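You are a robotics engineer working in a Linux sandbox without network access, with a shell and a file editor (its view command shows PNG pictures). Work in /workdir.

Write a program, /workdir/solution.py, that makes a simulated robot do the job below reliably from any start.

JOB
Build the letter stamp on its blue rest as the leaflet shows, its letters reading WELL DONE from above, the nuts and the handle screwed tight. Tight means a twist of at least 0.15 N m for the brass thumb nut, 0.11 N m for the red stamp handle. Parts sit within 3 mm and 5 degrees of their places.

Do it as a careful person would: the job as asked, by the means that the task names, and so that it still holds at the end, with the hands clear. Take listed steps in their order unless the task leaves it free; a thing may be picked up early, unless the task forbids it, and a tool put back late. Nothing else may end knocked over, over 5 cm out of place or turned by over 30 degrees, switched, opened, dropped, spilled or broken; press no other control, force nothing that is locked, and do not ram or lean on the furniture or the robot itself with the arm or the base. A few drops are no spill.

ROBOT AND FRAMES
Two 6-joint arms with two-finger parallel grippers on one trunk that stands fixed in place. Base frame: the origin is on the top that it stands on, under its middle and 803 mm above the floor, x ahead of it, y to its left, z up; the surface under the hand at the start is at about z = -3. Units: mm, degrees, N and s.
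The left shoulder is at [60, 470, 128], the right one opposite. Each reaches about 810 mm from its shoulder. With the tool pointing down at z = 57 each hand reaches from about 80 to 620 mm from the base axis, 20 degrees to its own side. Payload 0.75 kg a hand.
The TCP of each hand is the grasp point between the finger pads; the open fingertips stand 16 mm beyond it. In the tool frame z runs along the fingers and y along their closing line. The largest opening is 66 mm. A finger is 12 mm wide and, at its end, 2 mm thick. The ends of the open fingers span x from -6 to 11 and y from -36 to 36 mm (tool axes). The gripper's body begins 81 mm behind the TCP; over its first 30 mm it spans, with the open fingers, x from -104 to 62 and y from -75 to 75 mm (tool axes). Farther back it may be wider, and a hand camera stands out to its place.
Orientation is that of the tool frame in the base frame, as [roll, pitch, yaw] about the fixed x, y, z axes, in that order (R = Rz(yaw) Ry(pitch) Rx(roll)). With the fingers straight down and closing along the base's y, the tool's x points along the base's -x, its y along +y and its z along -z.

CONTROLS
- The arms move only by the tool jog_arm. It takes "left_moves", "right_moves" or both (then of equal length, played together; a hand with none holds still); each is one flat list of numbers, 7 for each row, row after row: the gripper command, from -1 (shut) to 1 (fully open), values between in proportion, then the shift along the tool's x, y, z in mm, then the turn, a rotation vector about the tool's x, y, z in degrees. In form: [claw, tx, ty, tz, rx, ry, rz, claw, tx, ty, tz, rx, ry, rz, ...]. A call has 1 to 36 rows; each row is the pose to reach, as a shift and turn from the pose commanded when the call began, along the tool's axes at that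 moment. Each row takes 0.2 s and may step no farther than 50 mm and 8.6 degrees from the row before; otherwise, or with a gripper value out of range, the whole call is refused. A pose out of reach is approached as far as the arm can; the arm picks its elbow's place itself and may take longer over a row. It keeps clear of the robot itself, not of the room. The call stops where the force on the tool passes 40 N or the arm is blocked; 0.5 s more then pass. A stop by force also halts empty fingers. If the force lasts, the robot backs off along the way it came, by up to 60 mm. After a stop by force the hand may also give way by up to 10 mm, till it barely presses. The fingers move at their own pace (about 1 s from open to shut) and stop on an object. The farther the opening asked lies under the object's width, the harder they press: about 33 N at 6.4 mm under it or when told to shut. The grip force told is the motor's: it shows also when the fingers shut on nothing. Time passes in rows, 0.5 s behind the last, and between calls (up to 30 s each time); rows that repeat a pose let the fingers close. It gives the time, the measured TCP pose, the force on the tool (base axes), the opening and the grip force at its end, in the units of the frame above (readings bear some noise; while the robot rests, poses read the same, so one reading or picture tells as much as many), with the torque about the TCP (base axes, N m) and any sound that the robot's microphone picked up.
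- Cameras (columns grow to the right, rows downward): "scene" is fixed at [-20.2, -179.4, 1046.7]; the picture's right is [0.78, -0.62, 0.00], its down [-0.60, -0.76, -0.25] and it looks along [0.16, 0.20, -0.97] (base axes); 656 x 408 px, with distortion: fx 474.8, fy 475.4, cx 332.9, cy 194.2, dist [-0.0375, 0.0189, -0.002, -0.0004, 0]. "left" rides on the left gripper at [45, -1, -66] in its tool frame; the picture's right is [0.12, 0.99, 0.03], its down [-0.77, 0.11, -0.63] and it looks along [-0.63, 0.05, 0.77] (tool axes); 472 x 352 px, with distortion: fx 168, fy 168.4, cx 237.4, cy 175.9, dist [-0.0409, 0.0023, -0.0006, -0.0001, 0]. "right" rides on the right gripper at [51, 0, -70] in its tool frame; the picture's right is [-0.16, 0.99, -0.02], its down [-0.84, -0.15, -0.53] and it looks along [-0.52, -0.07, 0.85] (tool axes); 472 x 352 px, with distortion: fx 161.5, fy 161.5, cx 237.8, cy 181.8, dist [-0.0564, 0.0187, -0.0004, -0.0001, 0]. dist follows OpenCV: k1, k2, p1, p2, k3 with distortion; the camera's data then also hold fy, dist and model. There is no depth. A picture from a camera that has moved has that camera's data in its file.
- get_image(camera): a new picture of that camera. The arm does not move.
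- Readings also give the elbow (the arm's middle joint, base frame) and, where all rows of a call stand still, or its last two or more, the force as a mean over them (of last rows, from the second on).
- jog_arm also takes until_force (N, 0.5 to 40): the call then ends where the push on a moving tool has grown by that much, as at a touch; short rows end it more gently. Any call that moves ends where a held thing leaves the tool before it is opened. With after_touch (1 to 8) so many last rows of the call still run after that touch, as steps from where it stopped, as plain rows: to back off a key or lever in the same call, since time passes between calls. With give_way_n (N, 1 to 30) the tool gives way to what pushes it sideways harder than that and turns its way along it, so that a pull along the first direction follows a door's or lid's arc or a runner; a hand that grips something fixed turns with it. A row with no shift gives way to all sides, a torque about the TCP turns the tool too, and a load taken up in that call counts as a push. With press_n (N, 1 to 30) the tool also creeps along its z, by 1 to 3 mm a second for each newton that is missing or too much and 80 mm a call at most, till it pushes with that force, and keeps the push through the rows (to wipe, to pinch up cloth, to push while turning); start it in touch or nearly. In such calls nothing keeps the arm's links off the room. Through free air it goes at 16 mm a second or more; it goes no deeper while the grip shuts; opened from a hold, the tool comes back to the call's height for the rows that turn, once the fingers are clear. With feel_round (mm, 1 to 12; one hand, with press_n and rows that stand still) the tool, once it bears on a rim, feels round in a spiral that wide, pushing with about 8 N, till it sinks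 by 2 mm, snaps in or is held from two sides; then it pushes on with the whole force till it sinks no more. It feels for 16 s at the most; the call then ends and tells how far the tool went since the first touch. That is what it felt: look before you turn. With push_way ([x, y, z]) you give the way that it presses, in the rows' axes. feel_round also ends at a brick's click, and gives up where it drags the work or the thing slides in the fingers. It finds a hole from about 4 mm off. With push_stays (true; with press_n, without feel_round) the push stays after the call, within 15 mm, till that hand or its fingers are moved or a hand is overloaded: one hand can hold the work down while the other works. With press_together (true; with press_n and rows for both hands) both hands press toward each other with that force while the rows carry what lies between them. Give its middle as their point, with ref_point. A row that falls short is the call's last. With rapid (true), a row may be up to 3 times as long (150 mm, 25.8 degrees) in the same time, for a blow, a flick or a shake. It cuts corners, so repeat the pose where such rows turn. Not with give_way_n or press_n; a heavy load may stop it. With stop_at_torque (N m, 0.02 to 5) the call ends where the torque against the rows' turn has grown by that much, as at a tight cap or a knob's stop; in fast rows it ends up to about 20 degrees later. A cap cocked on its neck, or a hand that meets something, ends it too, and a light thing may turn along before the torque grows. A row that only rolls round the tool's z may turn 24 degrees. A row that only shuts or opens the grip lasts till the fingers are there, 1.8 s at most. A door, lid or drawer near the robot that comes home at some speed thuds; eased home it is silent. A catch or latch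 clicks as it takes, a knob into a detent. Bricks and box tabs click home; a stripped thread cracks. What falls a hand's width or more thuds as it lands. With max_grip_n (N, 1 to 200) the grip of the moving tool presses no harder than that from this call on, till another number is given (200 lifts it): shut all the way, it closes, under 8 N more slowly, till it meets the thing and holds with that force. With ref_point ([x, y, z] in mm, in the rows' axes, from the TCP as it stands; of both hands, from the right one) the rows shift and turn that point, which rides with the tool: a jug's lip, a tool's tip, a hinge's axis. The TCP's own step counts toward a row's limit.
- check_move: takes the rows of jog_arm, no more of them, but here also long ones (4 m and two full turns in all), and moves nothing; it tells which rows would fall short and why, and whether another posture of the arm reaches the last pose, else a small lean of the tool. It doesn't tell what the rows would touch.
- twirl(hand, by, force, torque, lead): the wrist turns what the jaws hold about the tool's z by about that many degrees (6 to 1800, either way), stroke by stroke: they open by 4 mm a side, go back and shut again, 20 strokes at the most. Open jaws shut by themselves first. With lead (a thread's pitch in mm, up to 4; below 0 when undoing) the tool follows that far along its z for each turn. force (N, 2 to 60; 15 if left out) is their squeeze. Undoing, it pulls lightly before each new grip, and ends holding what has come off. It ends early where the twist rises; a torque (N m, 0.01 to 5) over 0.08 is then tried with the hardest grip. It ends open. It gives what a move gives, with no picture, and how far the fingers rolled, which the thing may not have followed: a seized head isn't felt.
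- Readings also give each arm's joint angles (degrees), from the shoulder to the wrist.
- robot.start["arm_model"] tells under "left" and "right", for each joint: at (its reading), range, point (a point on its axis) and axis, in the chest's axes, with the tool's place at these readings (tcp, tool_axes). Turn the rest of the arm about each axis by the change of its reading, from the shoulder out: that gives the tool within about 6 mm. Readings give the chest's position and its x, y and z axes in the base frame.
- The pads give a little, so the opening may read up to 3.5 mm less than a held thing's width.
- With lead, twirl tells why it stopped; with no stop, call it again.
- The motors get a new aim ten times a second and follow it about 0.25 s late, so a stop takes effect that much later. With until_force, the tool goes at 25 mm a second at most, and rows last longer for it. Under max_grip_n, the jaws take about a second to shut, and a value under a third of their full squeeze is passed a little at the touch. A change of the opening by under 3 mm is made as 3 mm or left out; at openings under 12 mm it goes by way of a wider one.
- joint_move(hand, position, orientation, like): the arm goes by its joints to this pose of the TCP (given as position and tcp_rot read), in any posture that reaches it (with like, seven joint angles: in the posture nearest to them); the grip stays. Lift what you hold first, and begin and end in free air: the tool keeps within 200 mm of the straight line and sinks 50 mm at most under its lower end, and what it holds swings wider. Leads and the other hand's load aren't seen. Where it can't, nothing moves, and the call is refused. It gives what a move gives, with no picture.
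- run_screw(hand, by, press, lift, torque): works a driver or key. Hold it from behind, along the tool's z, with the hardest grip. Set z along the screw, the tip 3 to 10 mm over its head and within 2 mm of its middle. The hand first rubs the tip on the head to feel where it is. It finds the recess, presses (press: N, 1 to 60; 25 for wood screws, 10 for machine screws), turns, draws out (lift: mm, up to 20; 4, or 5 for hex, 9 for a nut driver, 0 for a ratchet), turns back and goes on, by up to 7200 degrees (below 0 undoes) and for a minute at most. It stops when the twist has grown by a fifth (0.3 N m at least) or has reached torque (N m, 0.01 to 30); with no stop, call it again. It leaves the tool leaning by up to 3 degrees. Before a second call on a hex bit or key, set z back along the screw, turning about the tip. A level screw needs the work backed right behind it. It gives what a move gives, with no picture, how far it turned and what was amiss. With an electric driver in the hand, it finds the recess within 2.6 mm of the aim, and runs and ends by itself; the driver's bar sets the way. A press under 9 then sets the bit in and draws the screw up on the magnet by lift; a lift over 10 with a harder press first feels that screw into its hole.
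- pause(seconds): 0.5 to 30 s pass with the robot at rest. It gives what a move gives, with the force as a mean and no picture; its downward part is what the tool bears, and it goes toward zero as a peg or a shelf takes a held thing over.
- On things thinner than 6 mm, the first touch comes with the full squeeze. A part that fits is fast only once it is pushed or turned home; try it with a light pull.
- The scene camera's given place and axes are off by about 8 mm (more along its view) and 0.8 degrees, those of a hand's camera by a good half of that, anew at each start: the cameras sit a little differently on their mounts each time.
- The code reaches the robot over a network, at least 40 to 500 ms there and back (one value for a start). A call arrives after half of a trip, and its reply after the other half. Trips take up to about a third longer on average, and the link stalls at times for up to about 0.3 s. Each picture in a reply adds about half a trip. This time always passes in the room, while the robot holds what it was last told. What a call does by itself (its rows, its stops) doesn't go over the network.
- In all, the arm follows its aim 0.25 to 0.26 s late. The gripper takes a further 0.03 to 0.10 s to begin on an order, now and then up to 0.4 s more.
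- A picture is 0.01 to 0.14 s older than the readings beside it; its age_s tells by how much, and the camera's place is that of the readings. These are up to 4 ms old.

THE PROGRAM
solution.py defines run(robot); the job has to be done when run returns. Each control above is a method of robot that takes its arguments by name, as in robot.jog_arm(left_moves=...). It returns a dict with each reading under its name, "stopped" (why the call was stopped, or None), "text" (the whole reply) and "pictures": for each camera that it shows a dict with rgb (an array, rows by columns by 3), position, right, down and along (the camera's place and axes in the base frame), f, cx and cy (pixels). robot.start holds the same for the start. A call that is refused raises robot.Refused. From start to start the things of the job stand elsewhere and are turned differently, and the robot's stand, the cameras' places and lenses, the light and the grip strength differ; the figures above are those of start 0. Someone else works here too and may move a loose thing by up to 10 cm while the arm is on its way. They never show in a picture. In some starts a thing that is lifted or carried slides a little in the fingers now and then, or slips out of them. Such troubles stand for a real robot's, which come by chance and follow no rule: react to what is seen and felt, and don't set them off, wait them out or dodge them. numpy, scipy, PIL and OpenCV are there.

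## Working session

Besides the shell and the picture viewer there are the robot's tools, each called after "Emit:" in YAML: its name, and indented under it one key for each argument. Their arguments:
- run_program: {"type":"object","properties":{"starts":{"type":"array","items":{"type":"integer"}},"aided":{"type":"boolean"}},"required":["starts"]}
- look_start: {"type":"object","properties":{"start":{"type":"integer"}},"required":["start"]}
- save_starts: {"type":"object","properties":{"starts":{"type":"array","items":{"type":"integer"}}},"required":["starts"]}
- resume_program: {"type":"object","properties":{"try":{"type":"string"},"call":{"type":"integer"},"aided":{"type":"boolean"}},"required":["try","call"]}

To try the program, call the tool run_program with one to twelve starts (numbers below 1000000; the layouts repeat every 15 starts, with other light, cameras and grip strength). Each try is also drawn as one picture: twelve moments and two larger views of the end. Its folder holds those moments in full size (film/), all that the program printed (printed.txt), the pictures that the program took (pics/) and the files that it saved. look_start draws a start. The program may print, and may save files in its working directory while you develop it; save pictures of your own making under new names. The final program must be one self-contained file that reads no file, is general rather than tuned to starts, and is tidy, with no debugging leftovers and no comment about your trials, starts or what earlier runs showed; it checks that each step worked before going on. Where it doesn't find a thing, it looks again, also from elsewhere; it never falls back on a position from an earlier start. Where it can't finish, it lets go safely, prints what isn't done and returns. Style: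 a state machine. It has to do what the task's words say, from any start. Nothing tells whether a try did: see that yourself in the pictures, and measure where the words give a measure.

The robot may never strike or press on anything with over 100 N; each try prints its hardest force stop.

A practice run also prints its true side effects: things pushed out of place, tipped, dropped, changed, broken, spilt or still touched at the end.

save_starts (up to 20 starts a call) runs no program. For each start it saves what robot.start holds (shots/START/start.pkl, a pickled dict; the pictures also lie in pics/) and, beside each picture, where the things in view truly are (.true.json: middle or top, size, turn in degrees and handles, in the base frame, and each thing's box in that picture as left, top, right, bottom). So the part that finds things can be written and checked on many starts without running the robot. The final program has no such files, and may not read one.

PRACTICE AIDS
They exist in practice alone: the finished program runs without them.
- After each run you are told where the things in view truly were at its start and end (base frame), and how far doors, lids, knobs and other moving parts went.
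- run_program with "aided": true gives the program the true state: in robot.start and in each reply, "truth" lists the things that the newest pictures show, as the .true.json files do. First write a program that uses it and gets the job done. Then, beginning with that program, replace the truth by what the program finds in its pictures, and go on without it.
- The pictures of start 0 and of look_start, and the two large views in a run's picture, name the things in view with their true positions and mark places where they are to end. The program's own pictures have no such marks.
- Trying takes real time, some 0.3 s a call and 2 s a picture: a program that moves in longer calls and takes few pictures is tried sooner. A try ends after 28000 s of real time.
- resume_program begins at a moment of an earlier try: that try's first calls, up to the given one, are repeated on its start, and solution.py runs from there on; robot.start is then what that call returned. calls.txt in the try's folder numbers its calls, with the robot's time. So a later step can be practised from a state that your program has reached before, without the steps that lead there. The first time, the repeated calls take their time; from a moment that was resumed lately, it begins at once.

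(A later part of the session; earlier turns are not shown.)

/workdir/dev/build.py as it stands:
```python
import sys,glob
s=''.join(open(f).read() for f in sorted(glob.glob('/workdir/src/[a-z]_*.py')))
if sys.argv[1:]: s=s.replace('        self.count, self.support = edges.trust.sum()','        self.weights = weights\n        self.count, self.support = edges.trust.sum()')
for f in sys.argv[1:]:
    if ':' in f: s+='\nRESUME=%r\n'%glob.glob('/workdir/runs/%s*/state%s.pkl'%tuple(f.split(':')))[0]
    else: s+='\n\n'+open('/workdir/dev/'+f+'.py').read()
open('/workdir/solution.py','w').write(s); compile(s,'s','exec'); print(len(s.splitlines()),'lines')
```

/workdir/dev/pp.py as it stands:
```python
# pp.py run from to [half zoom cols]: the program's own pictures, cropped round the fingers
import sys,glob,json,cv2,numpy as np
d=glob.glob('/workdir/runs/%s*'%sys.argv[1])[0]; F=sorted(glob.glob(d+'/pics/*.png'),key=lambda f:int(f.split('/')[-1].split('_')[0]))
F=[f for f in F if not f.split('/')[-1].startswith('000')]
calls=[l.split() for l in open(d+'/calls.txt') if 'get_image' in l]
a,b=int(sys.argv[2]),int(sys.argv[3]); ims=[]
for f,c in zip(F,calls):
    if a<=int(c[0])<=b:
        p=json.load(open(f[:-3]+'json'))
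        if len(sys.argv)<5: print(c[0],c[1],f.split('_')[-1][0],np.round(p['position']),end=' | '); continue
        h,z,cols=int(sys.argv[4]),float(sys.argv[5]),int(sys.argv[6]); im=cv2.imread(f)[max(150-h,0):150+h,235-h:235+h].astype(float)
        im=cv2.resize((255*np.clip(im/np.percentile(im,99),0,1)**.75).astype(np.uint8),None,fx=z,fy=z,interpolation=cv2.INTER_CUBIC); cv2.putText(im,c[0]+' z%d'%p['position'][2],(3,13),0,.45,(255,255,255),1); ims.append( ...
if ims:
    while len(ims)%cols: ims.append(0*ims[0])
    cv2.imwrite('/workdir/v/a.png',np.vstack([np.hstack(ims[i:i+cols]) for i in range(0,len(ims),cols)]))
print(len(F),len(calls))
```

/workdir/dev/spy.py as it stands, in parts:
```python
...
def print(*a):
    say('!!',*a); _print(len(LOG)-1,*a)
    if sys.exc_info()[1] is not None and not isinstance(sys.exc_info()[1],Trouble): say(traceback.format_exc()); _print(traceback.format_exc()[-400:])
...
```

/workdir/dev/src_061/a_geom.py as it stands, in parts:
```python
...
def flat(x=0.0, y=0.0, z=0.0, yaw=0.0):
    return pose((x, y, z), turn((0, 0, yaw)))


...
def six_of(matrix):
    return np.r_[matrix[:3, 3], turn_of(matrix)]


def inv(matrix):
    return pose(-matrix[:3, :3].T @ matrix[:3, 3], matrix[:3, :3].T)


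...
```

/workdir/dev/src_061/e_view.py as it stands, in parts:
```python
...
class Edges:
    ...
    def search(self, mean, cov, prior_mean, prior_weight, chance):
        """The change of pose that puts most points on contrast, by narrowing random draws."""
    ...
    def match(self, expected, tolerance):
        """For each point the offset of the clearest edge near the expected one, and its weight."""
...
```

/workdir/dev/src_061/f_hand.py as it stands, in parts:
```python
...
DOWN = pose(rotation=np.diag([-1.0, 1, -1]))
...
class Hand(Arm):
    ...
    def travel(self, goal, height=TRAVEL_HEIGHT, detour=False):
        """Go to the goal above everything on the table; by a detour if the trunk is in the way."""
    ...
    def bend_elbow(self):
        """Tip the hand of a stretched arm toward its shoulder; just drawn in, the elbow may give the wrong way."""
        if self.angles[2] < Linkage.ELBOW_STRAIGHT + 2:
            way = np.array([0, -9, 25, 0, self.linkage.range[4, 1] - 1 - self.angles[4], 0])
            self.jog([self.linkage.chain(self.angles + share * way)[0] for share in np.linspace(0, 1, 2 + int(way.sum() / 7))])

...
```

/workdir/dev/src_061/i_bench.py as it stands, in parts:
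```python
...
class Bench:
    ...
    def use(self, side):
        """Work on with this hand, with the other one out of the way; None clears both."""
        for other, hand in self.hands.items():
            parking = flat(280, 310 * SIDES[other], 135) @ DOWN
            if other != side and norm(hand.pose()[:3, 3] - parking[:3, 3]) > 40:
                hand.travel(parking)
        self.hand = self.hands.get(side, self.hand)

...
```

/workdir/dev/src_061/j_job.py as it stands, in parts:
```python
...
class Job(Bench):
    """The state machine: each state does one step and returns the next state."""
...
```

View /workdir/runs/062_start103/film.png

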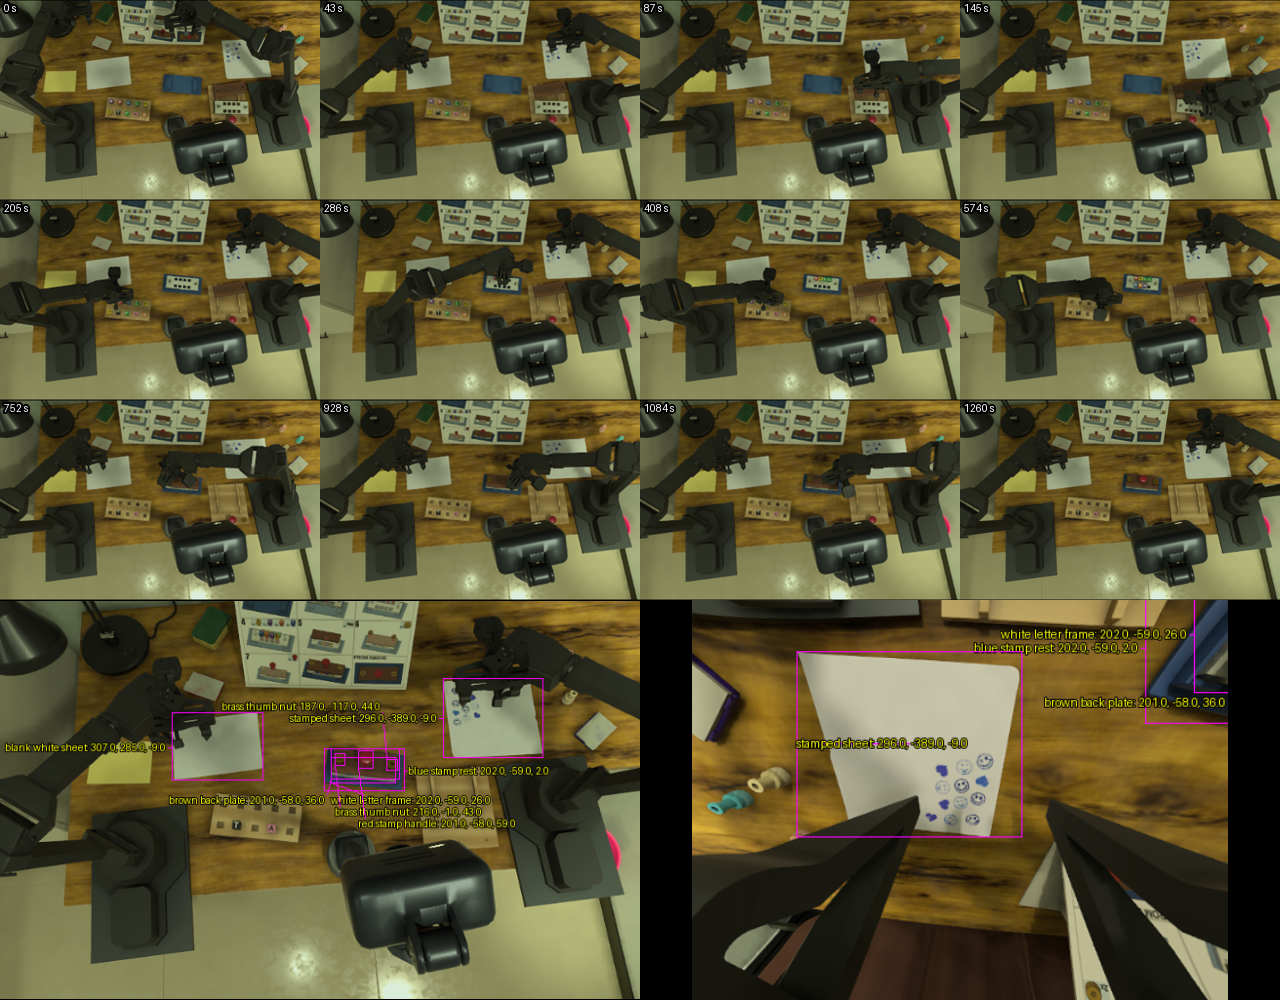

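```bash
cd /workdir && grep -n "#" solution.py | grep -v "# ---" | cut -c1-190; awk 'length>135' solution.py | wc -l
```

```text
220:# The parts at their nominal size, in mm. Each part's origin is the middle of its underside.
591:        if reach < 6:  # A blurred edge is steepest at its true place only in linear light.
712:PIVOT = 1.0  # From here a part that slips round in the pads has the farthest to roll to their edges.
1184:    sizes = (0.88, 0.92, 0.96, 1.0, 1.04, 1.08)  # It is looked for before the scale is known.
1301:        if part is self.rest:  # Where little of it shows, its long edges fit anywhere along themselves.
1371:        if part in (self.rest, self.frame) and self.plate.placed:  # The plate hides most of it.
1397:            fit.floor[6] = 4.0  # From afar, a shadow is easily taken for part of it.
1413:        if part in self.nuts:  # Brass may be as bright as its ground, and the hole's rim shines.
1432:        if part in self.nuts:  # Brass may not stand out from wood; then its edges alone have to tell.
1609:        if part.torque:  # It is round, and may have lain a little askew if it had strayed.
1681:        if part.large:  # It would hide its place, so the hand first stops beside it.
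1791:            if norm(way[:2]) > 5 or way[2] > 1.5:  # The fingertips would sweep the part or the plate.
1825:            part.tight |= sum(peak > part.torque + 0.025 for peak in peaks) > 2  # The grip gives no more.
1921:        elif part.known and part.torque:  # Slipping off a part on its thread can throw the stamp off its ledges.
5
```

Emit:
run_program:
  starts: [109,110,111,112,113,114,115,116,117,118,119,120]

```text
start 109: the program ran to its end; ended at 1290 s after 703 calls; force stops 0; side effects: none; picture: runs/063_start109/film.png
truly, at the start (base frame, mm): blue stamp rest middle [143.0, 28.0, 1.0], turned -103.0 degrees; white letter frame middle [89.0, -247.0, 26.0], turned 100.0 degrees; red letter block middle [84.0, 323.0, 11.0], turned -93.0 degrees; yellow letter block middle [40.0, 245.0, 11.0], turned 0.0 degrees; green letter block middle [92.0, 171.0, 11.0], turned -179.0 degrees; green letter block middle [86.0, 285.0, 11.0], turned 93.0 degrees; blue letter block middle [88.0, 247.0, 11.0], turned -3.0 degrees; orange letter block middle [37.0, 321.0, 11.0], turned -173.0 degrees; purple letter block middle [90.0, 209.0, 11.0], turned 96.0 degrees; yellow letter block middle [44.0, 169.0, 11.0], turned -85.0 degrees; brown back plate middle [183.0, -229.0, 16.0], turned -88.0 degrees; brass thumb nut middle [12.0, -223.0, 4.0], turned 142.0 degrees; brass thumb nut middle [32.0, -316.0, 4.0], turned -5.0 degrees; red stamp handle middle [34.0, -265.0, 19.0], turned -174.0 degrees; cream stamp middle [389.0, -520.0, 10.0], turned 104.0 degrees; cream stamp cap middle [389.0, -520.0, -4.0], turned 104.0 degrees
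truly, at the end (base frame, mm): blue stamp rest middle [143.0, 28.0, 1.0], turned -103.0 degrees; white letter frame middle [143.0, 28.0, 24.0], turned 76.0 degrees; red letter block middle [166.0, 53.0, 14.0], turned -104.0 degrees; yellow letter block middle [161.0, 34.0, 14.0], turned -103.0 degrees; green letter block middle [151.0, -5.0, 14.0], turned -104.0 degrees; green letter block middle [156.0, 15.0, 14.0], turned -103.0 degrees; blue letter block middle [134.0, 61.0, 14.0], turned -104.0 degrees; orange letter block middle [129.0, 42.0, 14.0], turned 76.0 degrees; purple letter block middle [124.0, 22.0, 14.0], turned 77.0 degrees; yellow letter block middle [120.0, 3.0, 14.0], turned -103.0 degrees; brown back plate middle [142.0, 29.0, 35.0], turned -104.0 degrees; brass thumb nut middle [129.0, -27.0, 42.0], turned 26.0 degrees; brass thumb nut middle [156.0, 84.0, 41.0], turned -52.0 degrees; red stamp handle middle [142.0, 29.0, 56.0], turned 83.0 degrees; blank white sheet middle [289.0, 328.0, -9.0], its own corners [[205.0, 426.0, -7.0], [225.0, 217.0, -6.0], [372.0, 231.0, -9.0], [352.0, 440.0, -9.0]], 100% lying open; stamped sheet middle [335.0, -344.0, -9.0], its own corners [[234.0, -240.0, -7.0], [235.0, -453.0, -9.0], [439.0, -450.0, -6.0], [434.0, -235.0, -9.0]], 100% lying open
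truly, parts that move: red ink pad lid turns from 0 (shut) to 178 (open) degrees: -0 at the start, -0 to -0 on the way, -0 at the end
The stamp is built.

start 110: the program ran to its end; ended at 1389 s after 735 calls; force stops 0; side effects: none; picture: runs/063_start110/film.png
truly, at the start (base frame, mm): blue stamp rest middle [157.0, -57.0, 8.0], turned -99.0 degrees; white letter frame middle [74.0, -257.0, 34.0], turned 90.0 degrees; red letter block middle [95.0, 230.0, 19.0], turned 89.0 degrees; yellow letter block middle [89.0, 110.0, 19.0], turned -9.0 degrees; green letter block middle [39.0, 113.0, 19.0], turned 87.0 degrees; green letter block middle [91.0, 150.0, 19.0], turned -88.0 degrees; blue letter block middle [43.0, 193.0, 19.0], turned -9.0 degrees; orange letter block middle [48.0, 273.0, 19.0], turned 175.0 degrees; purple letter block middle [93.0, 190.0, 19.0], turned 0.0 degrees; yellow letter block middle [98.0, 270.0, 19.0], turned 177.0 degrees; brown back plate middle [156.0, -267.0, 23.0], turned 100.0 degrees; brass thumb nut middle [-2.0, -199.0, 11.0], turned -157.0 degrees; brass thumb nut middle [-1.0, -319.0, 11.0], turned -112.0 degrees; red stamp handle middle [-2.0, -259.0, 27.0], turned -37.0 degrees; letter stamp leaflet middle [488.0, -52.0, 123.0], turned -84.0 degrees; blank white sheet middle [308.0, 299.0, -3.0], its own corners [[228.0, 399.0, -1.0], [240.0, 190.0, 0.0], [387.0, 198.0, -3.0], [376.0, 408.0, -3.0]], 100% lying open
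truly, at the end (base frame, mm): blue stamp rest middle [157.0, -57.0, 8.0], turned -100.0 degrees; white letter frame middle [157.0, -57.0, 32.0], turned 80.0 degrees; red letter block middle [179.0, -29.0, 21.0], turned -100.0 degrees; yellow letter block middle [134.0, -85.0, 22.0], turned -100.0 degrees; green letter block middle [168.0, -91.0, 22.0], turned -101.0 degrees; green letter block middle [171.0, -70.0, 22.0], turned -100.0 degrees; blue letter block middle [145.0, -23.0, 21.0], turned -100.0 degrees; orange letter block middle [141.0, -44.0, 22.0], turned -101.0 degrees; purple letter block middle [138.0, -65.0, 22.0], turned -100.0 degrees; yellow letter block middle [175.0, -50.0, 22.0], turned -100.0 degrees; brown back plate middle [156.0, -56.0, 43.0], turned 80.0 degrees; brass thumb nut middle [146.0, -116.0, 50.0], turned 25.0 degrees; brass thumb nut middle [167.0, 2.0, 50.0], turned 91.0 degrees; red stamp handle middle [156.0, -56.0, 66.0], turned 75.0 degrees; blank white sheet middle [308.0, 299.0, -3.0], its own corners [[228.0, 399.0, -1.0], [240.0, 190.0, 0.0], [387.0, 198.0, -3.0], [376.0, 408.0, -3.0]], 100% lying open; stamped sheet middle [327.0, -375.0, -3.0], its own corners [[231.0, -267.0, -1.0], [222.0, -479.0, -3.0], [427.0, -485.0, 0.0], [430.0, -270.0, -3.0]], 100% lying open
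truly, parts that move: red ink pad lid turns from 0 (shut) to 178 (open) degrees: -0 at the start, -0 to -0 on the way, -0 at the end
The stamp is built.

start 111: the program ran to its end; ended at 1411 s after 723 calls; force stops 0; side effects: none; picture: runs/063_start111/film.png
truly, at the start (base frame, mm): blue stamp rest middle [185.0, -26.0, 5.0], turned -104.0 degrees; white letter frame middle [86.0, -262.0, 29.0], turned 94.0 degrees; red letter block middle [83.0, 224.0, 15.0], turned -65.0 degrees; yellow letter block middle [112.0, 154.0, 15.0], turned 23.0 degrees; green letter block middle [54.0, 171.0, 15.0], turned 115.0 degrees; green letter block middle [26.0, 241.0, 15.0], turned 112.0 degrees; blue letter block middle [126.0, 120.0, 15.0], turned 117.0 degrees; orange letter block middle [98.0, 189.0, 15.0], turned 28.0 degrees; purple letter block middle [83.0, 102.0, 15.0], turned 118.0 degrees; yellow letter block middle [69.0, 258.0, 15.0], turned -63.0 degrees; brown back plate middle [163.0, -263.0, 19.0], turned -84.0 degrees; brass thumb nut middle [31.0, -216.0, 8.0], turned -120.0 degrees; brass thumb nut middle [37.0, -327.0, 8.0], turned 102.0 degrees; red stamp handle middle [30.0, -258.0, 22.0], turned -129.0 degrees; letter stamp leaflet middle [492.0, -29.0, 117.0], turned -93.0 degrees; blank white sheet middle [280.0, 322.0, -5.0], its own corners [[198.0, 421.0, -3.0], [215.0, 212.0, -2.0], [362.0, 224.0, -6.0], [345.0, 433.0, -6.0]], 100% lying open
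truly, at the end (base frame, mm): blue stamp rest middle [184.0, -27.0, 5.0], turned -105.0 degrees; white letter frame middle [184.0, -27.0, 28.0], turned 75.0 degrees; red letter block middle [207.0, -3.0, 18.0], turned -105.0 degrees; yellow letter block middle [161.0, -52.0, 18.0], turned -105.0 degrees; green letter block middle [197.0, -40.0, 18.0], turned -105.0 degrees; green letter block middle [192.0, -60.0, 18.0], turned -105.0 degrees; blue letter block middle [176.0, 6.0, 18.0], turned -105.0 degrees; orange letter block middle [171.0, -13.0, 18.0], turned 75.0 degrees; purple letter block middle [166.0, -32.0, 18.0], turned 75.0 degrees; yellow letter block middle [202.0, -21.0, 18.0], turned -104.0 degrees; brown back plate middle [184.0, -26.0, 38.0], turned -105.0 degrees; brass thumb nut middle [170.0, -81.0, 45.0], turned 79.0 degrees; brass thumb nut middle [199.0, 28.0, 44.0], turned -5.0 degrees; red stamp handle middle [184.0, -26.0, 59.0], turned -34.0 degrees; blank white sheet middle [280.0, 322.0, -5.0], its own corners [[198.0, 421.0, -3.0], [215.0, 212.0, -2.0], [362.0, 224.0, -6.0], [345.0, 433.0, -6.0]], 100% lying open; stamped sheet middle [316.0, -350.0, -5.0], its own corners [[217.0, -245.0, -3.0], [215.0, -457.0, -6.0], [419.0, -458.0, -2.0], [417.0, -243.0, -6.0]], 100% lying open
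truly, parts that move: red ink pad lid turns from 0 (shut) to 178 (open) degrees: -0 at the start, -0 to -0 on the way, -0 at the end
The stamp is built.

start 112: the program ran to its end; ended at 1441 s after 706 calls; force stops 0; side effects: none; picture: runs/063_start112/film.png
truly, at the start (base frame, mm): blue stamp rest middle [198.0, 14.0, 2.0], turned -101.0 degrees; white letter frame middle [60.0, -261.0, 27.0], turned 88.0 degrees; red letter block middle [137.0, 302.0, 13.0], turned -176.0 degrees; yellow letter block middle [88.0, 229.0, 13.0], turned -6.0 degrees; green letter block middle [85.0, 155.0, 13.0], turned -177.0 degrees; green letter block middle [91.0, 303.0, 13.0], turned -92.0 degrees; blue letter block middle [134.0, 227.0, 13.0], turned 174.0 degrees; orange letter block middle [133.0, 190.0, 13.0], turned -2.0 degrees; purple letter block middle [131.0, 153.0, 13.0], turned -94.0 degrees; yellow letter block middle [136.0, 264.0, 13.0], turned -178.0 degrees; brown back plate middle [140.0, -258.0, 17.0], turned 84.0 degrees; brass thumb nut middle [10.0, -188.0, 6.0], turned 36.0 degrees; brass thumb nut middle [6.0, -286.0, 6.0], turned 53.0 degrees; red stamp handle middle [4.0, -244.0, 20.0], turned 74.0 degrees; red ink pad lid middle [473.0, 378.0, 4.0], turned to -0.0 degrees (shut 0.0, open 178.0); blank white sheet middle [313.0, 338.0, -8.0], its own corners [[236.0, 441.0, -5.0], [242.0, 231.0, -4.0], [390.0, 235.0, -8.0], [384.0, 445.0, -8.0]], 100% lying open
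truly, at the end (base frame, mm): blue stamp rest middle [198.0, 13.0, 2.0], turned -101.0 degrees; white letter frame middle [198.0, 13.0, 25.0], turned 79.0 degrees; red letter block middle [219.0, 38.0, 15.0], turned -101.0 degrees; yellow letter block middle [215.0, 20.0, 15.0], turned -101.0 degrees; green letter block middle [207.0, -19.0, 15.0], turned -101.0 degrees; green letter block middle [211.0, 1.0, 15.0], turned -101.0 degrees; blue letter block middle [188.0, 45.0, 15.0], turned -101.0 degrees; orange letter block middle [184.0, 26.0, 15.0], turned -102.0 degrees; purple letter block middle [180.0, 7.0, 15.0], turned -101.0 degrees; yellow letter block middle [176.0, -12.0, 15.0], turned -101.0 degrees; brown back plate middle [197.0, 14.0, 35.0], turned 79.0 degrees; brass thumb nut middle [187.0, -41.0, 42.0], turned -143.0 degrees; brass thumb nut middle [209.0, 68.0, 41.0], turned -1.0 degrees; red stamp handle middle [197.0, 14.0, 56.0], turned 27.0 degrees; stamped sheet middle [315.0, -335.0, -8.0], its own corners [[221.0, -225.0, -5.0], [208.0, -437.0, -8.0], [412.0, -448.0, -4.0], [421.0, -234.0, -8.0]], 100% lying open; blank white sheet middle [313.0, 338.0, -8.0], its own corners [[236.0, 441.0, -5.0], [242.0, 231.0, -4.0], [390.0, 235.0, -8.0], [384.0, 445.0, -8.0]], 100% lying open
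truly, parts that move: red ink pad lid turns from 0 (shut) to 178 (open) degrees: -0 at the start, -0 to -0 on the way, -0 at the end
The stamp is built.

start 113: the program ran to its end; ended at 1602 s after 773 calls; force stops 0; side effects: none; picture: runs/063_start113/film.png
truly, at the start (base frame, mm): blue stamp rest middle [190.0, 16.0, 4.0], turned -70.0 degrees; white letter frame middle [69.0, -238.0, 28.0], turned 105.0 degrees; red letter block middle [16.0, 183.0, 14.0], turned 85.0 degrees; yellow letter block middle [75.0, 327.0, 14.0], turned -6.0 degrees; green letter block middle [72.0, 290.0, 14.0], turned 177.0 degrees; green letter block middle [62.0, 179.0, 14.0], turned -10.0 degrees; blue letter block middle [69.0, 253.0, 14.0], turned 85.0 degrees; orange letter block middle [65.0, 216.0, 14.0], turned -179.0 degrees; purple letter block middle [29.0, 331.0, 14.0], turned -2.0 degrees; yellow letter block middle [23.0, 257.0, 14.0], turned -9.0 degrees; brown back plate middle [141.0, -213.0, 18.0], turned 107.0 degrees; brass thumb nut middle [-3.0, -200.0, 7.0], turned 52.0 degrees; brass thumb nut middle [36.0, -317.0, 7.0], turned -167.0 degrees; red stamp handle middle [12.0, -254.0, 21.0], turned -16.0 degrees; pink stamp middle [398.0, -571.0, 13.0], turned -69.0 degrees; cream stamp middle [367.0, -576.0, 13.0], turned 117.0 degrees
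truly, at the end (base frame, mm): blue stamp rest middle [188.0, 16.0, 4.0], turned -72.0 degrees; white letter frame middle [188.0, 17.0, 27.0], turned 108.0 degrees; red letter block middle [195.0, 49.0, 17.0], turned -73.0 degrees; yellow letter block middle [200.0, 30.0, 17.0], turned -72.0 degrees; green letter block middle [207.0, 12.0, 17.0], turned -70.0 degrees; green letter block middle [212.0, -6.0, 17.0], turned -72.0 degrees; blue letter block middle [165.0, 39.0, 17.0], turned -72.0 degrees; orange letter block middle [170.0, 21.0, 17.0], turned -72.0 degrees; purple letter block middle [176.0, 3.0, 17.0], turned -72.0 degrees; yellow letter block middle [182.0, -16.0, 17.0], turned -72.0 degrees; brown back plate middle [188.0, 17.0, 36.0], turned 107.0 degrees; brass thumb nut middle [205.0, -36.0, 43.0], turned -179.0 degrees; brass thumb nut middle [172.0, 70.0, 43.0], turned 14.0 degrees; red stamp handle middle [188.0, 17.0, 57.0], turned 165.0 degrees; blank white sheet middle [285.0, 341.0, -6.0], its own corners [[204.0, 440.0, -4.0], [219.0, 231.0, -3.0], [366.0, 242.0, -6.0], [351.0, 451.0, -6.0]], 100% lying open; stamped sheet middle [316.0, -332.0, -6.0], its own corners [[218.0, -226.0, -4.0], [213.0, -438.0, -6.0], [418.0, -440.0, -3.0], [417.0, -225.0, -6.0]], 100% lying open
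truly, parts that move: red ink pad lid turns from 0 (shut) to 178 (open) degrees: -0 at the start, -0 to -0 on the way, -0 at the end
The stamp is built.

start 114: the program ran to its end; ended at 1224 s after 690 calls; force stops 0; side effects: none; picture: runs/063_start114/film.png
truly, at the start (base frame, mm): blue stamp rest middle [170.0, -49.0, 10.0], turned -92.0 degrees; white letter frame middle [82.0, -245.0, 35.0], turned 80.0 degrees; red letter block middle [161.0, 95.0, 20.0], turned 178.0 degrees; yellow letter block middle [111.0, 248.0, 20.0], turned 91.0 degrees; green letter block middle [159.0, 248.0, 20.0], turned 91.0 degrees; green letter block middle [160.0, 171.0, 20.0], turned -94.0 degrees; blue letter block middle [112.0, 171.0, 20.0], turned 84.0 degrees; orange letter block middle [160.0, 210.0, 20.0], turned -175.0 degrees; purple letter block middle [113.0, 94.0, 20.0], turned 91.0 degrees; yellow letter block middle [160.0, 133.0, 20.0], turned 6.0 degrees; brown back plate middle [168.0, -261.0, 25.0], turned 78.0 degrees; brass thumb nut middle [20.0, -173.0, 13.0], turned 138.0 degrees; brass thumb nut middle [-4.0, -286.0, 13.0], turned -5.0 degrees; red stamp handle middle [8.0, -229.0, 28.0], turned -96.0 degrees; red ink pad lid middle [445.0, 330.0, 10.0], turned to -0.0 degrees (shut 0.0, open 178.0); red ink pad middle [445.0, 329.0, 4.0], turned -96.0 degrees
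truly, at the end (base frame, mm): blue stamp rest middle [170.0, -48.0, 10.0], turned -92.0 degrees; white letter frame middle [170.0, -48.0, 33.0], turned 88.0 degrees; red letter block middle [187.0, -19.0, 23.0], turned -92.0 degrees; yellow letter block middle [187.0, -39.0, 23.0], turned -92.0 degrees; green letter block middle [186.0, -59.0, 23.0], turned -91.0 degrees; green letter block middle [185.0, -79.0, 23.0], turned -92.0 degrees; blue letter block middle [155.0, -18.0, 23.0], turned -92.0 degrees; orange letter block middle [154.0, -37.0, 23.0], turned 88.0 degrees; purple letter block middle [154.0, -57.0, 23.0], turned 88.0 degrees; yellow letter block middle [152.0, -77.0, 23.0], turned -92.0 degrees; brown back plate middle [169.0, -47.0, 44.0], turned 88.0 degrees; brass thumb nut middle [172.0, 10.0, 50.0], turned -3.0 degrees; brass thumb nut middle [168.0, -106.0, 51.0], turned 148.0 degrees; red stamp handle middle [169.0, -47.0, 65.0], turned 169.0 degrees; blank white sheet middle [306.0, 307.0, -1.0], its own corners [[230.0, 411.0, 2.0], [234.0, 201.0, 3.0], [382.0, 203.0, -1.0], [378.0, 413.0, -1.0]], 100% lying open; stamped sheet middle [299.0, -366.0, -1.0], its own corners [[207.0, -255.0, 2.0], [191.0, -467.0, -1.0], [395.0, -480.0, 3.0], [407.0, -266.0, -1.0]], 100% lying open
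truly, parts that move: red ink pad lid turns from 0 (shut) to 178 (open) degrees: -0 at the start, -0 to -0 on the way, -0 at the end
The stamp is built.

start 115: the program ran to its end; ended at 1155 s after 613 calls; force stops 0; side effects: none; picture: runs/063_start115/film.png
truly, at the start (base frame, mm): blue stamp rest middle [144.0, -52.0, 2.0], turned -93.0 degrees; white letter frame middle [67.0, -244.0, 27.0], turned 89.0 degrees; red letter block middle [123.0, 171.0, 12.0], turned 9.0 degrees; yellow letter block middle [61.0, 279.0, 12.0], turned 1.0 degrees; green letter block middle [127.0, 133.0, 12.0], turned 97.0 degrees; green letter block middle [118.0, 209.0, 12.0], turned -170.0 degrees; blue letter block middle [113.0, 247.0, 12.0], turned 97.0 degrees; orange letter block middle [80.0, 127.0, 12.0], turned 97.0 degrees; purple letter block middle [108.0, 285.0, 12.0], turned 5.0 degrees; yellow letter block middle [70.0, 203.0, 12.0], turned 12.0 degrees; brown back plate middle [169.0, -259.0, 16.0], turned 101.0 degrees; brass thumb nut middle [11.0, -186.0, 5.0], turned -157.0 degrees; brass thumb nut middle [-1.0, -313.0, 5.0], turned 23.0 degrees; red stamp handle middle [-3.0, -255.0, 20.0], turned 167.0 degrees; letter stamp leaflet middle [507.0, -42.0, 119.0], turned -108.0 degrees; pink letter block middle [75.0, 165.0, 12.0], turned -83.0 degrees
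truly, at the end (base frame, mm): blue stamp rest middle [144.0, -52.0, 2.0], turned -93.0 degrees; white letter frame middle [144.0, -52.0, 25.0], turned 87.0 degrees; red letter block middle [162.0, -23.0, 15.0], turned -93.0 degrees; yellow letter block middle [161.0, -43.0, 15.0], turned -93.0 degrees; green letter block middle [160.0, -63.0, 15.0], turned -93.0 degrees; green letter block middle [159.0, -83.0, 15.0], turned -93.0 degrees; blue letter block middle [129.0, -22.0, 15.0], turned -93.0 degrees; orange letter block middle [128.0, -41.0, 15.0], turned 87.0 degrees; purple letter block middle [127.0, -61.0, 15.0], turned -93.0 degrees; yellow letter block middle [126.0, -81.0, 15.0], turned -93.0 degrees; brown back plate middle [143.0, -51.0, 35.0], turned 87.0 degrees; brass thumb nut middle [141.0, -110.0, 42.0], turned -165.0 degrees; brass thumb nut middle [147.0, 5.0, 42.0], turned 51.0 degrees; red stamp handle middle [143.0, -51.0, 57.0], turned 38.0 degrees; blank white sheet middle [307.0, 286.0, -9.0], its own corners [[226.0, 386.0, -6.0], [240.0, 176.0, -5.0], [387.0, 186.0, -9.0], [374.0, 395.0, -9.0]], 100% lying open; stamped sheet middle [331.0, -387.0, -9.0], its own corners [[234.0, -280.0, -6.0], [228.0, -493.0, -9.0], [433.0, -497.0, -5.0], [434.0, -282.0, -9.0]], 100% lying open
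truly, parts that move: red ink pad lid turns from 0 (shut) to 178 (open) degrees: -0 at the start, -0 to -0 on the way, -0 at the end
The stamp is built.

start 116: the program ran to its end; ended at 1647 s after 840 calls; force stops 0; side effects: none; picture: runs/063_start116/film.png
truly, at the start (base frame, mm): blue stamp rest middle [161.0, -4.0, 5.0], turned -84.0 degrees; white letter frame middle [85.0, -243.0, 30.0], turned 79.0 degrees; red letter block middle [80.0, 196.0, 15.0], turned -105.0 degrees; yellow letter block middle [92.0, 270.0, 15.0], turned -15.0 degrees; green letter block middle [27.0, 166.0, 15.0], turned 74.0 degrees; green letter block middle [52.0, 315.0, 15.0], turned -7.0 degrees; blue letter block middle [99.0, 307.0, 15.0], turned -106.0 degrees; orange letter block middle [40.0, 241.0, 15.0], turned -5.0 degrees; purple letter block middle [73.0, 159.0, 15.0], turned -7.0 degrees; yellow letter block middle [86.0, 233.0, 15.0], turned 80.0 degrees; brown back plate middle [173.0, -262.0, 19.0], turned 83.0 degrees; brass thumb nut middle [37.0, -176.0, 8.0], turned 41.0 degrees; brass thumb nut middle [26.0, -275.0, 8.0], turned -29.0 degrees; red stamp handle middle [26.0, -232.0, 23.0], turned 6.0 degrees; cream stamp middle [453.0, -513.0, 14.0], turned 99.0 degrees; cream stamp cap middle [453.0, -513.0, 0.0], turned 99.0 degrees
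truly, at the end (base frame, mm): blue stamp rest middle [236.0, -44.0, 5.0], turned -80.0 degrees; white letter frame middle [236.0, -44.0, 28.0], turned 100.0 degrees; red letter block middle [246.0, -12.0, 18.0], turned -80.0 degrees; yellow letter block middle [225.0, -76.0, 18.0], turned -80.0 degrees; green letter block middle [257.0, -70.0, 18.0], turned -81.0 degrees; green letter block middle [253.0, -51.0, 18.0], turned -79.0 degrees; blue letter block middle [215.0, -18.0, 18.0], turned -80.0 degrees; orange letter block middle [218.0, -37.0, 18.0], turned 99.0 degrees; purple letter block middle [221.0, -56.0, 18.0], turned -80.0 degrees; yellow letter block middle [250.0, -31.0, 18.0], turned -77.0 degrees; brown back plate middle [235.0, -43.0, 38.0], turned 100.0 degrees; brass thumb nut middle [246.0, -100.0, 45.0], turned -88.0 degrees; brass thumb nut middle [226.0, 12.0, 44.0], turned -174.0 degrees; red stamp handle middle [235.0, -43.0, 59.0], turned 172.0 degrees; blank white sheet middle [299.0, 353.0, -5.0], its own corners [[217.0, 451.0, -3.0], [234.0, 242.0, -2.0], [381.0, 254.0, -5.0], [365.0, 463.0, -5.0]], 100% lying open; stamped sheet middle [335.0, -320.0, -5.0], its own corners [[237.0, -215.0, -3.0], [234.0, -427.0, -5.0], [438.0, -427.0, -2.0], [436.0, -212.0, -5.0]], 100% lying open
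truly, parts that move: violet ink pad lid turns from 0 (shut) to 178 (open) degrees: -0 at the start, -0 to -0 on the way, -0 at the end; red ink pad lid turns from 0 (shut) to 178 (open) degrees: -0 at the start, -0 to -0 on the way, -0 at the end
rest: the rest is no longer where it stood
nut: stopped in row 4 (right hand): the held thing left the tool; the commanded pose is now the measured one
The stamp is built.

start 117: the program ran to its end; ended at 1814 s after 922 calls; force stops 0; side effects: none; picture: runs/063_start117/film.png
truly, at the start (base frame, mm): blue stamp rest middle [195.0, -54.0, 10.0], turned -98.0 degrees; white letter frame middle [64.0, -262.0, 35.0], turned 104.0 degrees; red letter block middle [129.0, 203.0, 21.0], turned -80.0 degrees; yellow letter block middle [76.0, 276.0, 21.0], turned 95.0 degrees; green letter block middle [131.0, 165.0, 21.0], turned 94.0 degrees; green letter block middle [86.0, 124.0, 21.0], turned 10.0 degrees; blue letter block middle [126.0, 241.0, 21.0], turned 100.0 degrees; orange letter block middle [124.0, 279.0, 21.0], turned 94.0 degrees; purple letter block middle [81.0, 200.0, 21.0], turned 97.0 degrees; yellow letter block middle [133.0, 127.0, 21.0], turned 9.0 degrees; brown back plate middle [143.0, -259.0, 25.0], turned 99.0 degrees; brass thumb nut middle [-5.0, -213.0, 13.0], turned 0.0 degrees; brass thumb nut middle [11.0, -327.0, 13.0], turned -51.0 degrees; red stamp handle middle [3.0, -270.0, 28.0], turned 87.0 degrees; desk lamp middle [543.0, 525.0, 227.0], turned -95.0 degrees; red ink pad lid middle [509.0, 266.0, 12.0], turned to -0.0 degrees (shut 0.0, open 178.0)
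truly, at the end (base frame, mm): blue stamp rest middle [195.0, -55.0, 10.0], turned -98.0 degrees; white letter frame middle [195.0, -54.0, 33.0], turned 82.0 degrees; red letter block middle [215.0, -27.0, 23.0], turned -98.0 degrees; yellow letter block middle [212.0, -47.0, 23.0], turned -98.0 degrees; green letter block middle [209.0, -66.0, 23.0], turned -98.0 degrees; green letter block middle [206.0, -86.0, 23.0], turned -98.0 degrees; blue letter block middle [183.0, -23.0, 23.0], turned -98.0 degrees; orange letter block middle [180.0, -42.0, 23.0], turned 82.0 degrees; purple letter block middle [177.0, -62.0, 23.0], turned 82.0 degrees; yellow letter block middle [174.0, -82.0, 23.0], turned -98.0 degrees; brown back plate middle [194.0, -53.0, 44.0], turned 81.0 degrees; brass thumb nut middle [203.0, 2.0, 50.0], turned 141.0 degrees; brass thumb nut middle [186.0, -111.0, 51.0], turned 59.0 degrees; red stamp handle middle [194.0, -53.0, 65.0], turned 9.0 degrees; blank white sheet middle [332.0, 292.0, 0.0], its own corners [[262.0, 399.0, 2.0], [255.0, 189.0, 3.0], [403.0, 185.0, 0.0], [410.0, 395.0, 0.0]], 100% lying open; stamped sheet middle [294.0, -380.0, 0.0], its own corners [[208.0, -265.0, 2.0], [181.0, -476.0, 0.0], [385.0, -499.0, 3.0], [406.0, -285.0, 0.0]], 100% lying open
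truly, parts that move: red ink pad lid turns from 0 (shut) to 178 (open) degrees: -0 at the start, -0 to -0 on the way, -0 at the end
The stamp is built.

start 118: the program ran to its end; ended at 1178 s after 685 calls; force stops 0; side effects: none; picture: runs/063_start118/film.png
truly, at the start (base frame, mm): blue stamp rest middle [202.0, -59.0, 2.0], turned -103.0 degrees; white letter frame middle [58.0, -262.0, 28.0], turned 81.0 degrees; red letter block middle [146.0, 236.0, 12.0], turned -6.0 degrees; yellow letter block middle [106.0, 285.0, 12.0], turned 78.0 degrees; green letter block middle [129.0, 159.0, 12.0], turned -107.0 degrees; green letter block middle [89.0, 208.0, 12.0], turned 174.0 degrees; blue letter block middle [137.0, 197.0, 12.0], turned -19.0 degrees; orange letter block middle [72.0, 131.0, 12.0], turned 78.0 degrees; purple letter block middle [154.0, 275.0, 12.0], turned -103.0 degrees; yellow letter block middle [121.0, 120.0, 12.0], turned 164.0 degrees; brown back plate middle [144.0, -272.0, 17.0], turned 92.0 degrees; brass thumb nut middle [5.0, -191.0, 5.0], turned 68.0 degrees; brass thumb nut middle [-3.0, -309.0, 5.0], turned -102.0 degrees; red stamp handle middle [1.0, -250.0, 20.0], turned 171.0 degrees; letter stamp leaflet middle [512.0, -9.0, 116.0], turned -99.0 degrees; blank white sheet middle [307.0, 285.0, -9.0], its own corners [[232.0, 389.0, -7.0], [234.0, 179.0, -6.0], [382.0, 181.0, -9.0], [380.0, 391.0, -9.0]], 100% lying open
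truly, at the end (base frame, mm): blue stamp rest middle [202.0, -59.0, 2.0], turned -103.0 degrees; white letter frame middle [202.0, -59.0, 26.0], turned 76.0 degrees; red letter block middle [225.0, -34.0, 15.0], turned -104.0 degrees; yellow letter block middle [220.0, -54.0, 15.0], turned -104.0 degrees; green letter block middle [210.0, -94.0, 15.0], turned -104.0 degrees; green letter block middle [215.0, -74.0, 15.0], turned -104.0 degrees; blue letter block middle [192.0, -26.0, 15.0], turned -104.0 degrees; orange letter block middle [187.0, -46.0, 15.0], turned 76.0 degrees; purple letter block middle [182.0, -66.0, 15.0], turned -104.0 degrees; yellow letter block middle [178.0, -85.0, 15.0], turned -104.0 degrees; brown back plate middle [201.0, -58.0, 36.0], turned 76.0 degrees; brass thumb nut middle [216.0, -2.0, 43.0], turned 105.0 degrees; brass thumb nut middle [187.0, -117.0, 44.0], turned -89.0 degrees; red stamp handle middle [201.0, -58.0, 59.0], turned 41.0 degrees; blank white sheet middle [307.0, 285.0, -9.0], its own corners [[232.0, 389.0, -7.0], [234.0, 179.0, -6.0], [382.0, 181.0, -9.0], [380.0, 391.0, -9.0]], 100% lying open; stamped sheet middle [296.0, -389.0, -9.0], its own corners [[205.0, -277.0, -7.0], [187.0, -488.0, -9.0], [391.0, -503.0, -6.0], [404.0, -289.0, -9.0]], 100% lying open
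truly, parts that move: red ink pad lid turns from 0 (shut) to 178 (open) degrees: -0 at the start, -0 to -0 on the way, -0 at the end
The stamp is built.

start 119: the program ran to its end; ended at 1083 s after 557 calls; force stops 0; side effects: none; picture: runs/063_start119/film.png
truly, at the start (base frame, mm): blue stamp rest middle [102.0, -15.0, 6.0], turned -90.0 degrees; white letter frame middle [77.0, -281.0, 31.0], turned 71.0 degrees; red letter block middle [122.0, 167.0, 16.0], turned -4.0 degrees; yellow letter block middle [72.0, 133.0, 16.0], turned -1.0 degrees; green letter block middle [84.0, 283.0, 16.0], turned -3.0 degrees; green letter block middle [131.0, 280.0, 16.0], turned -1.0 degrees; blue letter block middle [120.0, 129.0, 16.0], turned -95.0 degrees; orange letter block middle [78.0, 208.0, 16.0], turned 88.0 degrees; purple letter block middle [125.0, 204.0, 16.0], turned 86.0 degrees; yellow letter block middle [129.0, 242.0, 16.0], turned -2.0 degrees; brown back plate middle [166.0, -296.0, 20.0], turned 84.0 degrees; brass thumb nut middle [45.0, -195.0, 9.0], turned -94.0 degrees; brass thumb nut middle [5.0, -301.0, 9.0], turned 129.0 degrees; red stamp handle middle [25.0, -248.0, 23.0], turned -78.0 degrees; letter stamp leaflet middle [476.0, -9.0, 120.0], turned -83.0 degrees; blank white sheet middle [290.0, 305.0, -5.0], its own corners [[209.0, 405.0, -2.0], [224.0, 195.0, -1.0], [371.0, 206.0, -5.0], [356.0, 415.0, -5.0]], 100% lying open
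truly, at the end (base frame, mm): blue stamp rest middle [137.0, -26.0, 6.0], turned -88.0 degrees; white letter frame middle [137.0, -26.0, 29.0], turned 92.0 degrees; red letter block middle [152.0, 4.0, 19.0], turned -88.0 degrees; yellow letter block middle [123.0, -56.0, 19.0], turned -88.0 degrees; green letter block middle [154.0, -35.0, 19.0], turned -87.0 degrees; green letter block middle [155.0, -55.0, 19.0], turned -88.0 degrees; blue letter block middle [120.0, 3.0, 19.0], turned -89.0 degrees; orange letter block middle [121.0, -17.0, 19.0], turned 92.0 degrees; purple letter block middle [122.0, -37.0, 19.0], turned 93.0 degrees; yellow letter block middle [153.0, -15.0, 19.0], turned -88.0 degrees; brown back plate middle [136.0, -26.0, 40.0], turned 92.0 degrees; brass thumb nut middle [135.0, 31.0, 45.0], turned -180.0 degrees; brass thumb nut middle [14.0, -100.0, 1.0], turned -40.0 degrees; red stamp handle middle [25.0, -248.0, 24.0], turned -78.0 degrees; blank white sheet middle [290.0, 305.0, -5.0], its own corners [[209.0, 405.0, -2.0], [224.0, 195.0, -1.0], [371.0, 206.0, -5.0], [356.0, 415.0, -5.0]], 100% lying open; stamped sheet middle [320.0, -368.0, -5.0], its own corners [[222.0, -262.0, -2.0], [218.0, -474.0, -5.0], [422.0, -476.0, -1.0], [422.0, -261.0, -5.0]], 100% lying open
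truly, parts that move: red ink pad lid turns from 0 (shut) to 178 (open) degrees: -0 at the start, -0 to -0 on the way, -0 at the end
nut: stopped in row 6 (right hand): the held thing left the tool; the commanded pose is now the measured one
nut: stopped in row 24 (right hand): the held thing left the tool; the commanded pose is now the measured one
nut: the right hand fell short
nut: the right hand fell short
nut: the right hand fell short
nut: the right hand fell short
nut: the right hand fell short
nut: the right hand fell short
Not done: nut, handle.

start 120: the program ran to its end; ended at 1257 s after 691 calls; force stops 0; side effects: none; picture: runs/063_start120/film.png
truly, at the start (base frame, mm): blue stamp rest middle [206.0, -38.0, 8.0], turned -110.0 degrees; white letter frame middle [72.0, -256.0, 33.0], turned 94.0 degrees; red letter block middle [139.0, 132.0, 18.0], turned 102.0 degrees; yellow letter block middle [78.0, 195.0, 18.0], turned 102.0 degrees; green letter block middle [124.0, 205.0, 18.0], turned 102.0 degrees; green letter block middle [116.0, 242.0, 18.0], turned 108.0 degrees; blue letter block middle [131.0, 168.0, 18.0], turned -75.0 degrees; orange letter block middle [93.0, 122.0, 18.0], turned 18.0 degrees; purple letter block middle [108.0, 279.0, 18.0], turned -168.0 degrees; yellow letter block middle [62.0, 269.0, 18.0], turned 102.0 degrees; brown back plate middle [150.0, -249.0, 22.0], turned 94.0 degrees; brass thumb nut middle [17.0, -215.0, 11.0], turned -69.0 degrees; brass thumb nut middle [17.0, -316.0, 11.0], turned 168.0 degrees; red stamp handle middle [16.0, -272.0, 26.0], turned 123.0 degrees; letter stamp leaflet middle [549.0, -12.0, 126.0], turned -96.0 degrees; blank white sheet middle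 [296.0, 299.0, -2.0], its own corners [[213.0, 397.0, 0.0], [231.0, 188.0, 1.0], [379.0, 200.0, -2.0], [361.0, 410.0, -2.0]], 100% lying open
truly, at the end (base frame, mm): blue stamp rest middle [206.0, -37.0, 8.0], turned -110.0 degrees; white letter frame middle [206.0, -37.0, 31.0], turned 70.0 degrees; red letter block middle [231.0, -15.0, 21.0], turned -110.0 degrees; yellow letter block middle [225.0, -33.0, 21.0], turned -110.0 degrees; green letter block middle [211.0, -70.0, 21.0], turned -110.0 degrees; green letter block middle [218.0, -52.0, 21.0], turned -110.0 degrees; blue letter block middle [202.0, -4.0, 21.0], turned -110.0 degrees; orange letter block middle [195.0, -22.0, 21.0], turned 70.0 degrees; purple letter block middle [188.0, -41.0, 21.0], turned 70.0 degrees; yellow letter block middle [181.0, -59.0, 21.0], turned -110.0 degrees; brown back plate middle [206.0, -36.0, 41.0], turned 70.0 degrees; brass thumb nut middle [226.0, 16.0, 47.0], turned -161.0 degrees; brass thumb nut middle [187.0, -90.0, 48.0], turned -35.0 degrees; red stamp handle middle [206.0, -36.0, 62.0], turned 104.0 degrees; blank white sheet middle [296.0, 299.0, -2.0], its own corners [[213.0, 397.0, 0.0], [231.0, 188.0, 1.0], [379.0, 200.0, -2.0], [361.0, 410.0, -2.0]], 100% lying open; stamped sheet middle [336.0, -374.0, -2.0], its own corners [[237.0, -269.0, 0.0], [235.0, -482.0, -2.0], [440.0, -481.0, 1.0], [436.0, -266.0, -2.0]], 100% lying open
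truly, parts that move: red ink pad lid turns from 0 (shut) to 178 (open) degrees: -0 at the start, -0 to -0 on the way, -0 at the end
The stamp is built.
```

```bash
cd /workdir && grep -H "left the tool" runs/*/printed.txt | sed 's/runs.//; s/.printed.txt//; s/: the held.*//; s/stopped in //; s/ hand)//' | tr '\n' ';'; echo; grep -H "slipped out" runs/0[4-6]*/printed.txt | sed 's/runs.//; s/.printed.txt//; s/: it slipped.*//' | tr '\n' ';'; echo; python dev/pp.py 063_start119 440 557
```

```text
018_start1:54 frame: row 9 (right;021_start14:122 frame: row 7 (right;021_start14:469 nut: row 17 (right;021_start14:493 nut: row 16 (right;021_start14:501 nut: row 13 (right;021_start14:509 nut: row 12 (right;021_start14:517 nut: row 13 (right;021_start14:525 nut: row 13 (right;023_start14:steps 16 from 46/1 w21.1: 0.18/1.4/21.8>45/1 0.12/0.9/21.1>45/1 0.25/2.3/21.4>43/1 0.10/1.7/20.9>42/1 0.00/1.6/12.2>42/2 ght;032_start34:499 nut: row 7 (right;039_start51:305 nut: row 6 (right;039_start51:407 nut: row 2 (right;039_start51:451 nut: row 2 (right;039_start51:772 handle: row 2 (right;039_start51:832 handle: row 2 (right;039_start53:492 nut: row 1 (right;039_start53:883 nut: row 2 (right;039_start53:945 handle: row 2 (right;039_start53:1067 nut: row 1 (right;039_start53:1131 handle: row 2 (right;042_start68:518 nut: row 7 (right;044_start65:63 frame: row 6 (right;044_start68:340 plate: row 7 (right;045_start76:nut: row 23 (right;045_start80:nut: row 20 (right;045_start83:nut: row 2 (right;046_start65:622 nut: row 2 (right;047_start65:666 nut: row 2 (right;052_start94:nut: row 23 (right;062_start103:frame: row 9 (right;062_start104:nut: row 6 (right;063_start116:nut: row 4 (right;063_start119:nut: row 6 (right;063_start119:nut: row 24 (right;

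446 804.0 r [187.  46. 170.] | 449 814.3 r [  -1. -354.  119.] | 452 818.2 r [   2. -353.   91.] | 459 831.8 r [ -32. -323.  203.] | 461 834.5 r [ -58. -293.  167.] | 463 839.7 r [ -30. -311.  165.] | 464 839.9 r [ -30. -311.  165.] | 466 844.3 r [ -43. -321.  107.] | 468 849.7 r [ -42. -320.   82.] | 475 869.8 r [ 148. -139.  204.] | 477 872.5 r [ 174. -192.  201.] | 479 875.4 r [  89. -193.  202.] | 481 878.6 r [ 128. -285.  166.] | 483 884.4 r [ 260. -193.  200.] | 485 888.4 r [   3. -193.  199.] | 487 892.3 r [158.  35. 202.] | 489 895.0 r [131.  70. 168.] | 491 899.8 r [118.  39. 203.] | 493 904.3 r [ 40. -61. 166.] | 495 911.6 r [ -19. -110.  167.] | 496 911.8 r [ -19. -110.  167.] | 503 936.6 r [ -19. -107.  202.] | 505 939.1 r [ -20. -107.  167.] | 507 944.2 r [ -16. -157.  167.] | 508 944.5 r [ -16. -157.  167.] | 514 964.0 r [ -18. -153.  201.] | 516 966.5 r [ -18. -152.  168.] | 518 971.7 r [   9. -178.  166.] | 519 972.0 r [   9. -178.  166.] | 525 995.3 r [ -0. -76. 202.] | 527 997.9 r [  1. -73. 166.] | 529 1003.6 r [ -20. -110.  167.] | 530 1003.9 r [ -20. -110.  167.] | 537 1029.1 r [ -20. -109.  204.] | 539 1031.7 r [ -20. -106.  167.] | 541 1036.8 r [ -17. -154.  167.] | 542 1037.0 r [ -17. -154.  167.] | 548 1056.3 r [ -15. -153.  202.] | 550 1058.9 r [ -16. -152.  168.] | 552 1064.2 r [   9. -178.  166.] | 553 1064.4 r [   9. -178.  166.] | 183 183
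```

```bash
cd /workdir && cat > dev/sl.py <<'E'
import re,glob,sys
for f in sorted(sum((glob.glob('/workdir/runs/%s*/say.txt'%p) for p in sys.argv[1:]),[])):
    out=[];cur=None
    for l in open(f):
        m=re.match(r'(CARRY|RELEASE|SCREW|RECOVER|PUSH_HOME) (?:letter )?(\w+)',l)
        if m: cur=m[2][:2] if m[1]=='CARRY' else None
        if '!!' in l and 'left the tool' in l: out.append('DROP-'+l.split()[1][:2])
        m=re.search(r'hand \((\S+) (\S+) (\S+)\) (\S+)',l)
        if m and cur:
            nom={'fr':-17,'pl':-15,'nu':-20,'ha':-41}.get(cur)
            out.append((cur,float(m[1]),float(m[3]),float(m[4]))); cur=None
    L=sorted(o[2] for o in out if len(o[0])==1 and type(o) is tuple)
    if len(out)<4: continue
    nom={'fr':-17,'pl':-15,'nu':-20,'ha':-41}
    s=[o if type(o) is str else '%s:%.1f/%.0f'%(o[0],o[2]-nom.get(o[0],L[len(L)//2] if L else 0),o[3]) for o in out if type(o) is str or abs(o[2]-nom.get(o[0],L[len(L)//2] if L else 0))>2.2]
    if s: print(f.split('/')[-2][:3]+'_'+f.split('/')[-2][9:],*s)
E
python dev/sl.py 024 025 032 035 040 044 050; grep -n "^STEM\|^BLOCK\|^HEAD" src/b_parts.py
```

```text
024_20 W:-2.5/0 nu:-2.4/0
032_29 nu:4.8/10 nu:5.2/10 nu:5.5/11
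032_34 DROP-nu nu:8.1/5 nu:8.1/9 nu:8.0/10
035_44 W:-3.1/0
044_65 DROP-fr fr:-6.1/1
044_68 DROP-pl
050_76 pl:-6.7/0
050_80 fr:-6.0/1
050_83 nu:-3.1/0
```

```bash
cd /workdir && python dev/pq.py 063_start119 485 557 14 -100 1 60 1.7 4 4; grep -l check_move dev/*.py; cat > dev/xm.py <<'E'

def run(robot):
    job = Job(robot)
    for h in job.hands.values(): h.bend_elbow()
    job.use(None)
    h=job.hands['right']; first=[1]
    def ok(g):
        r=robot.check_move(right_moves=np.r_[0,six_of(inv(h.aim)@g)].tolist())
        good='short' not in r['text'] or 'no row' in r['text'].lower() or 'none' in r['text'].lower()
        if r['text'][:25] not in first: first.append(r['text'][:25]); print(r['text'][:300],[k for k in r if k!='text'])
    h.travel(flat(100,-200,108)@DOWN)
    ok(flat(14,-200,25)@DOWN); ok(flat(14,-80,25)@DOWN)
E
python dev/build.py xm
```

```text
dev/x4.py
dev/x6.py
dev/xc.py
dev/xd.py
1957 lines
```

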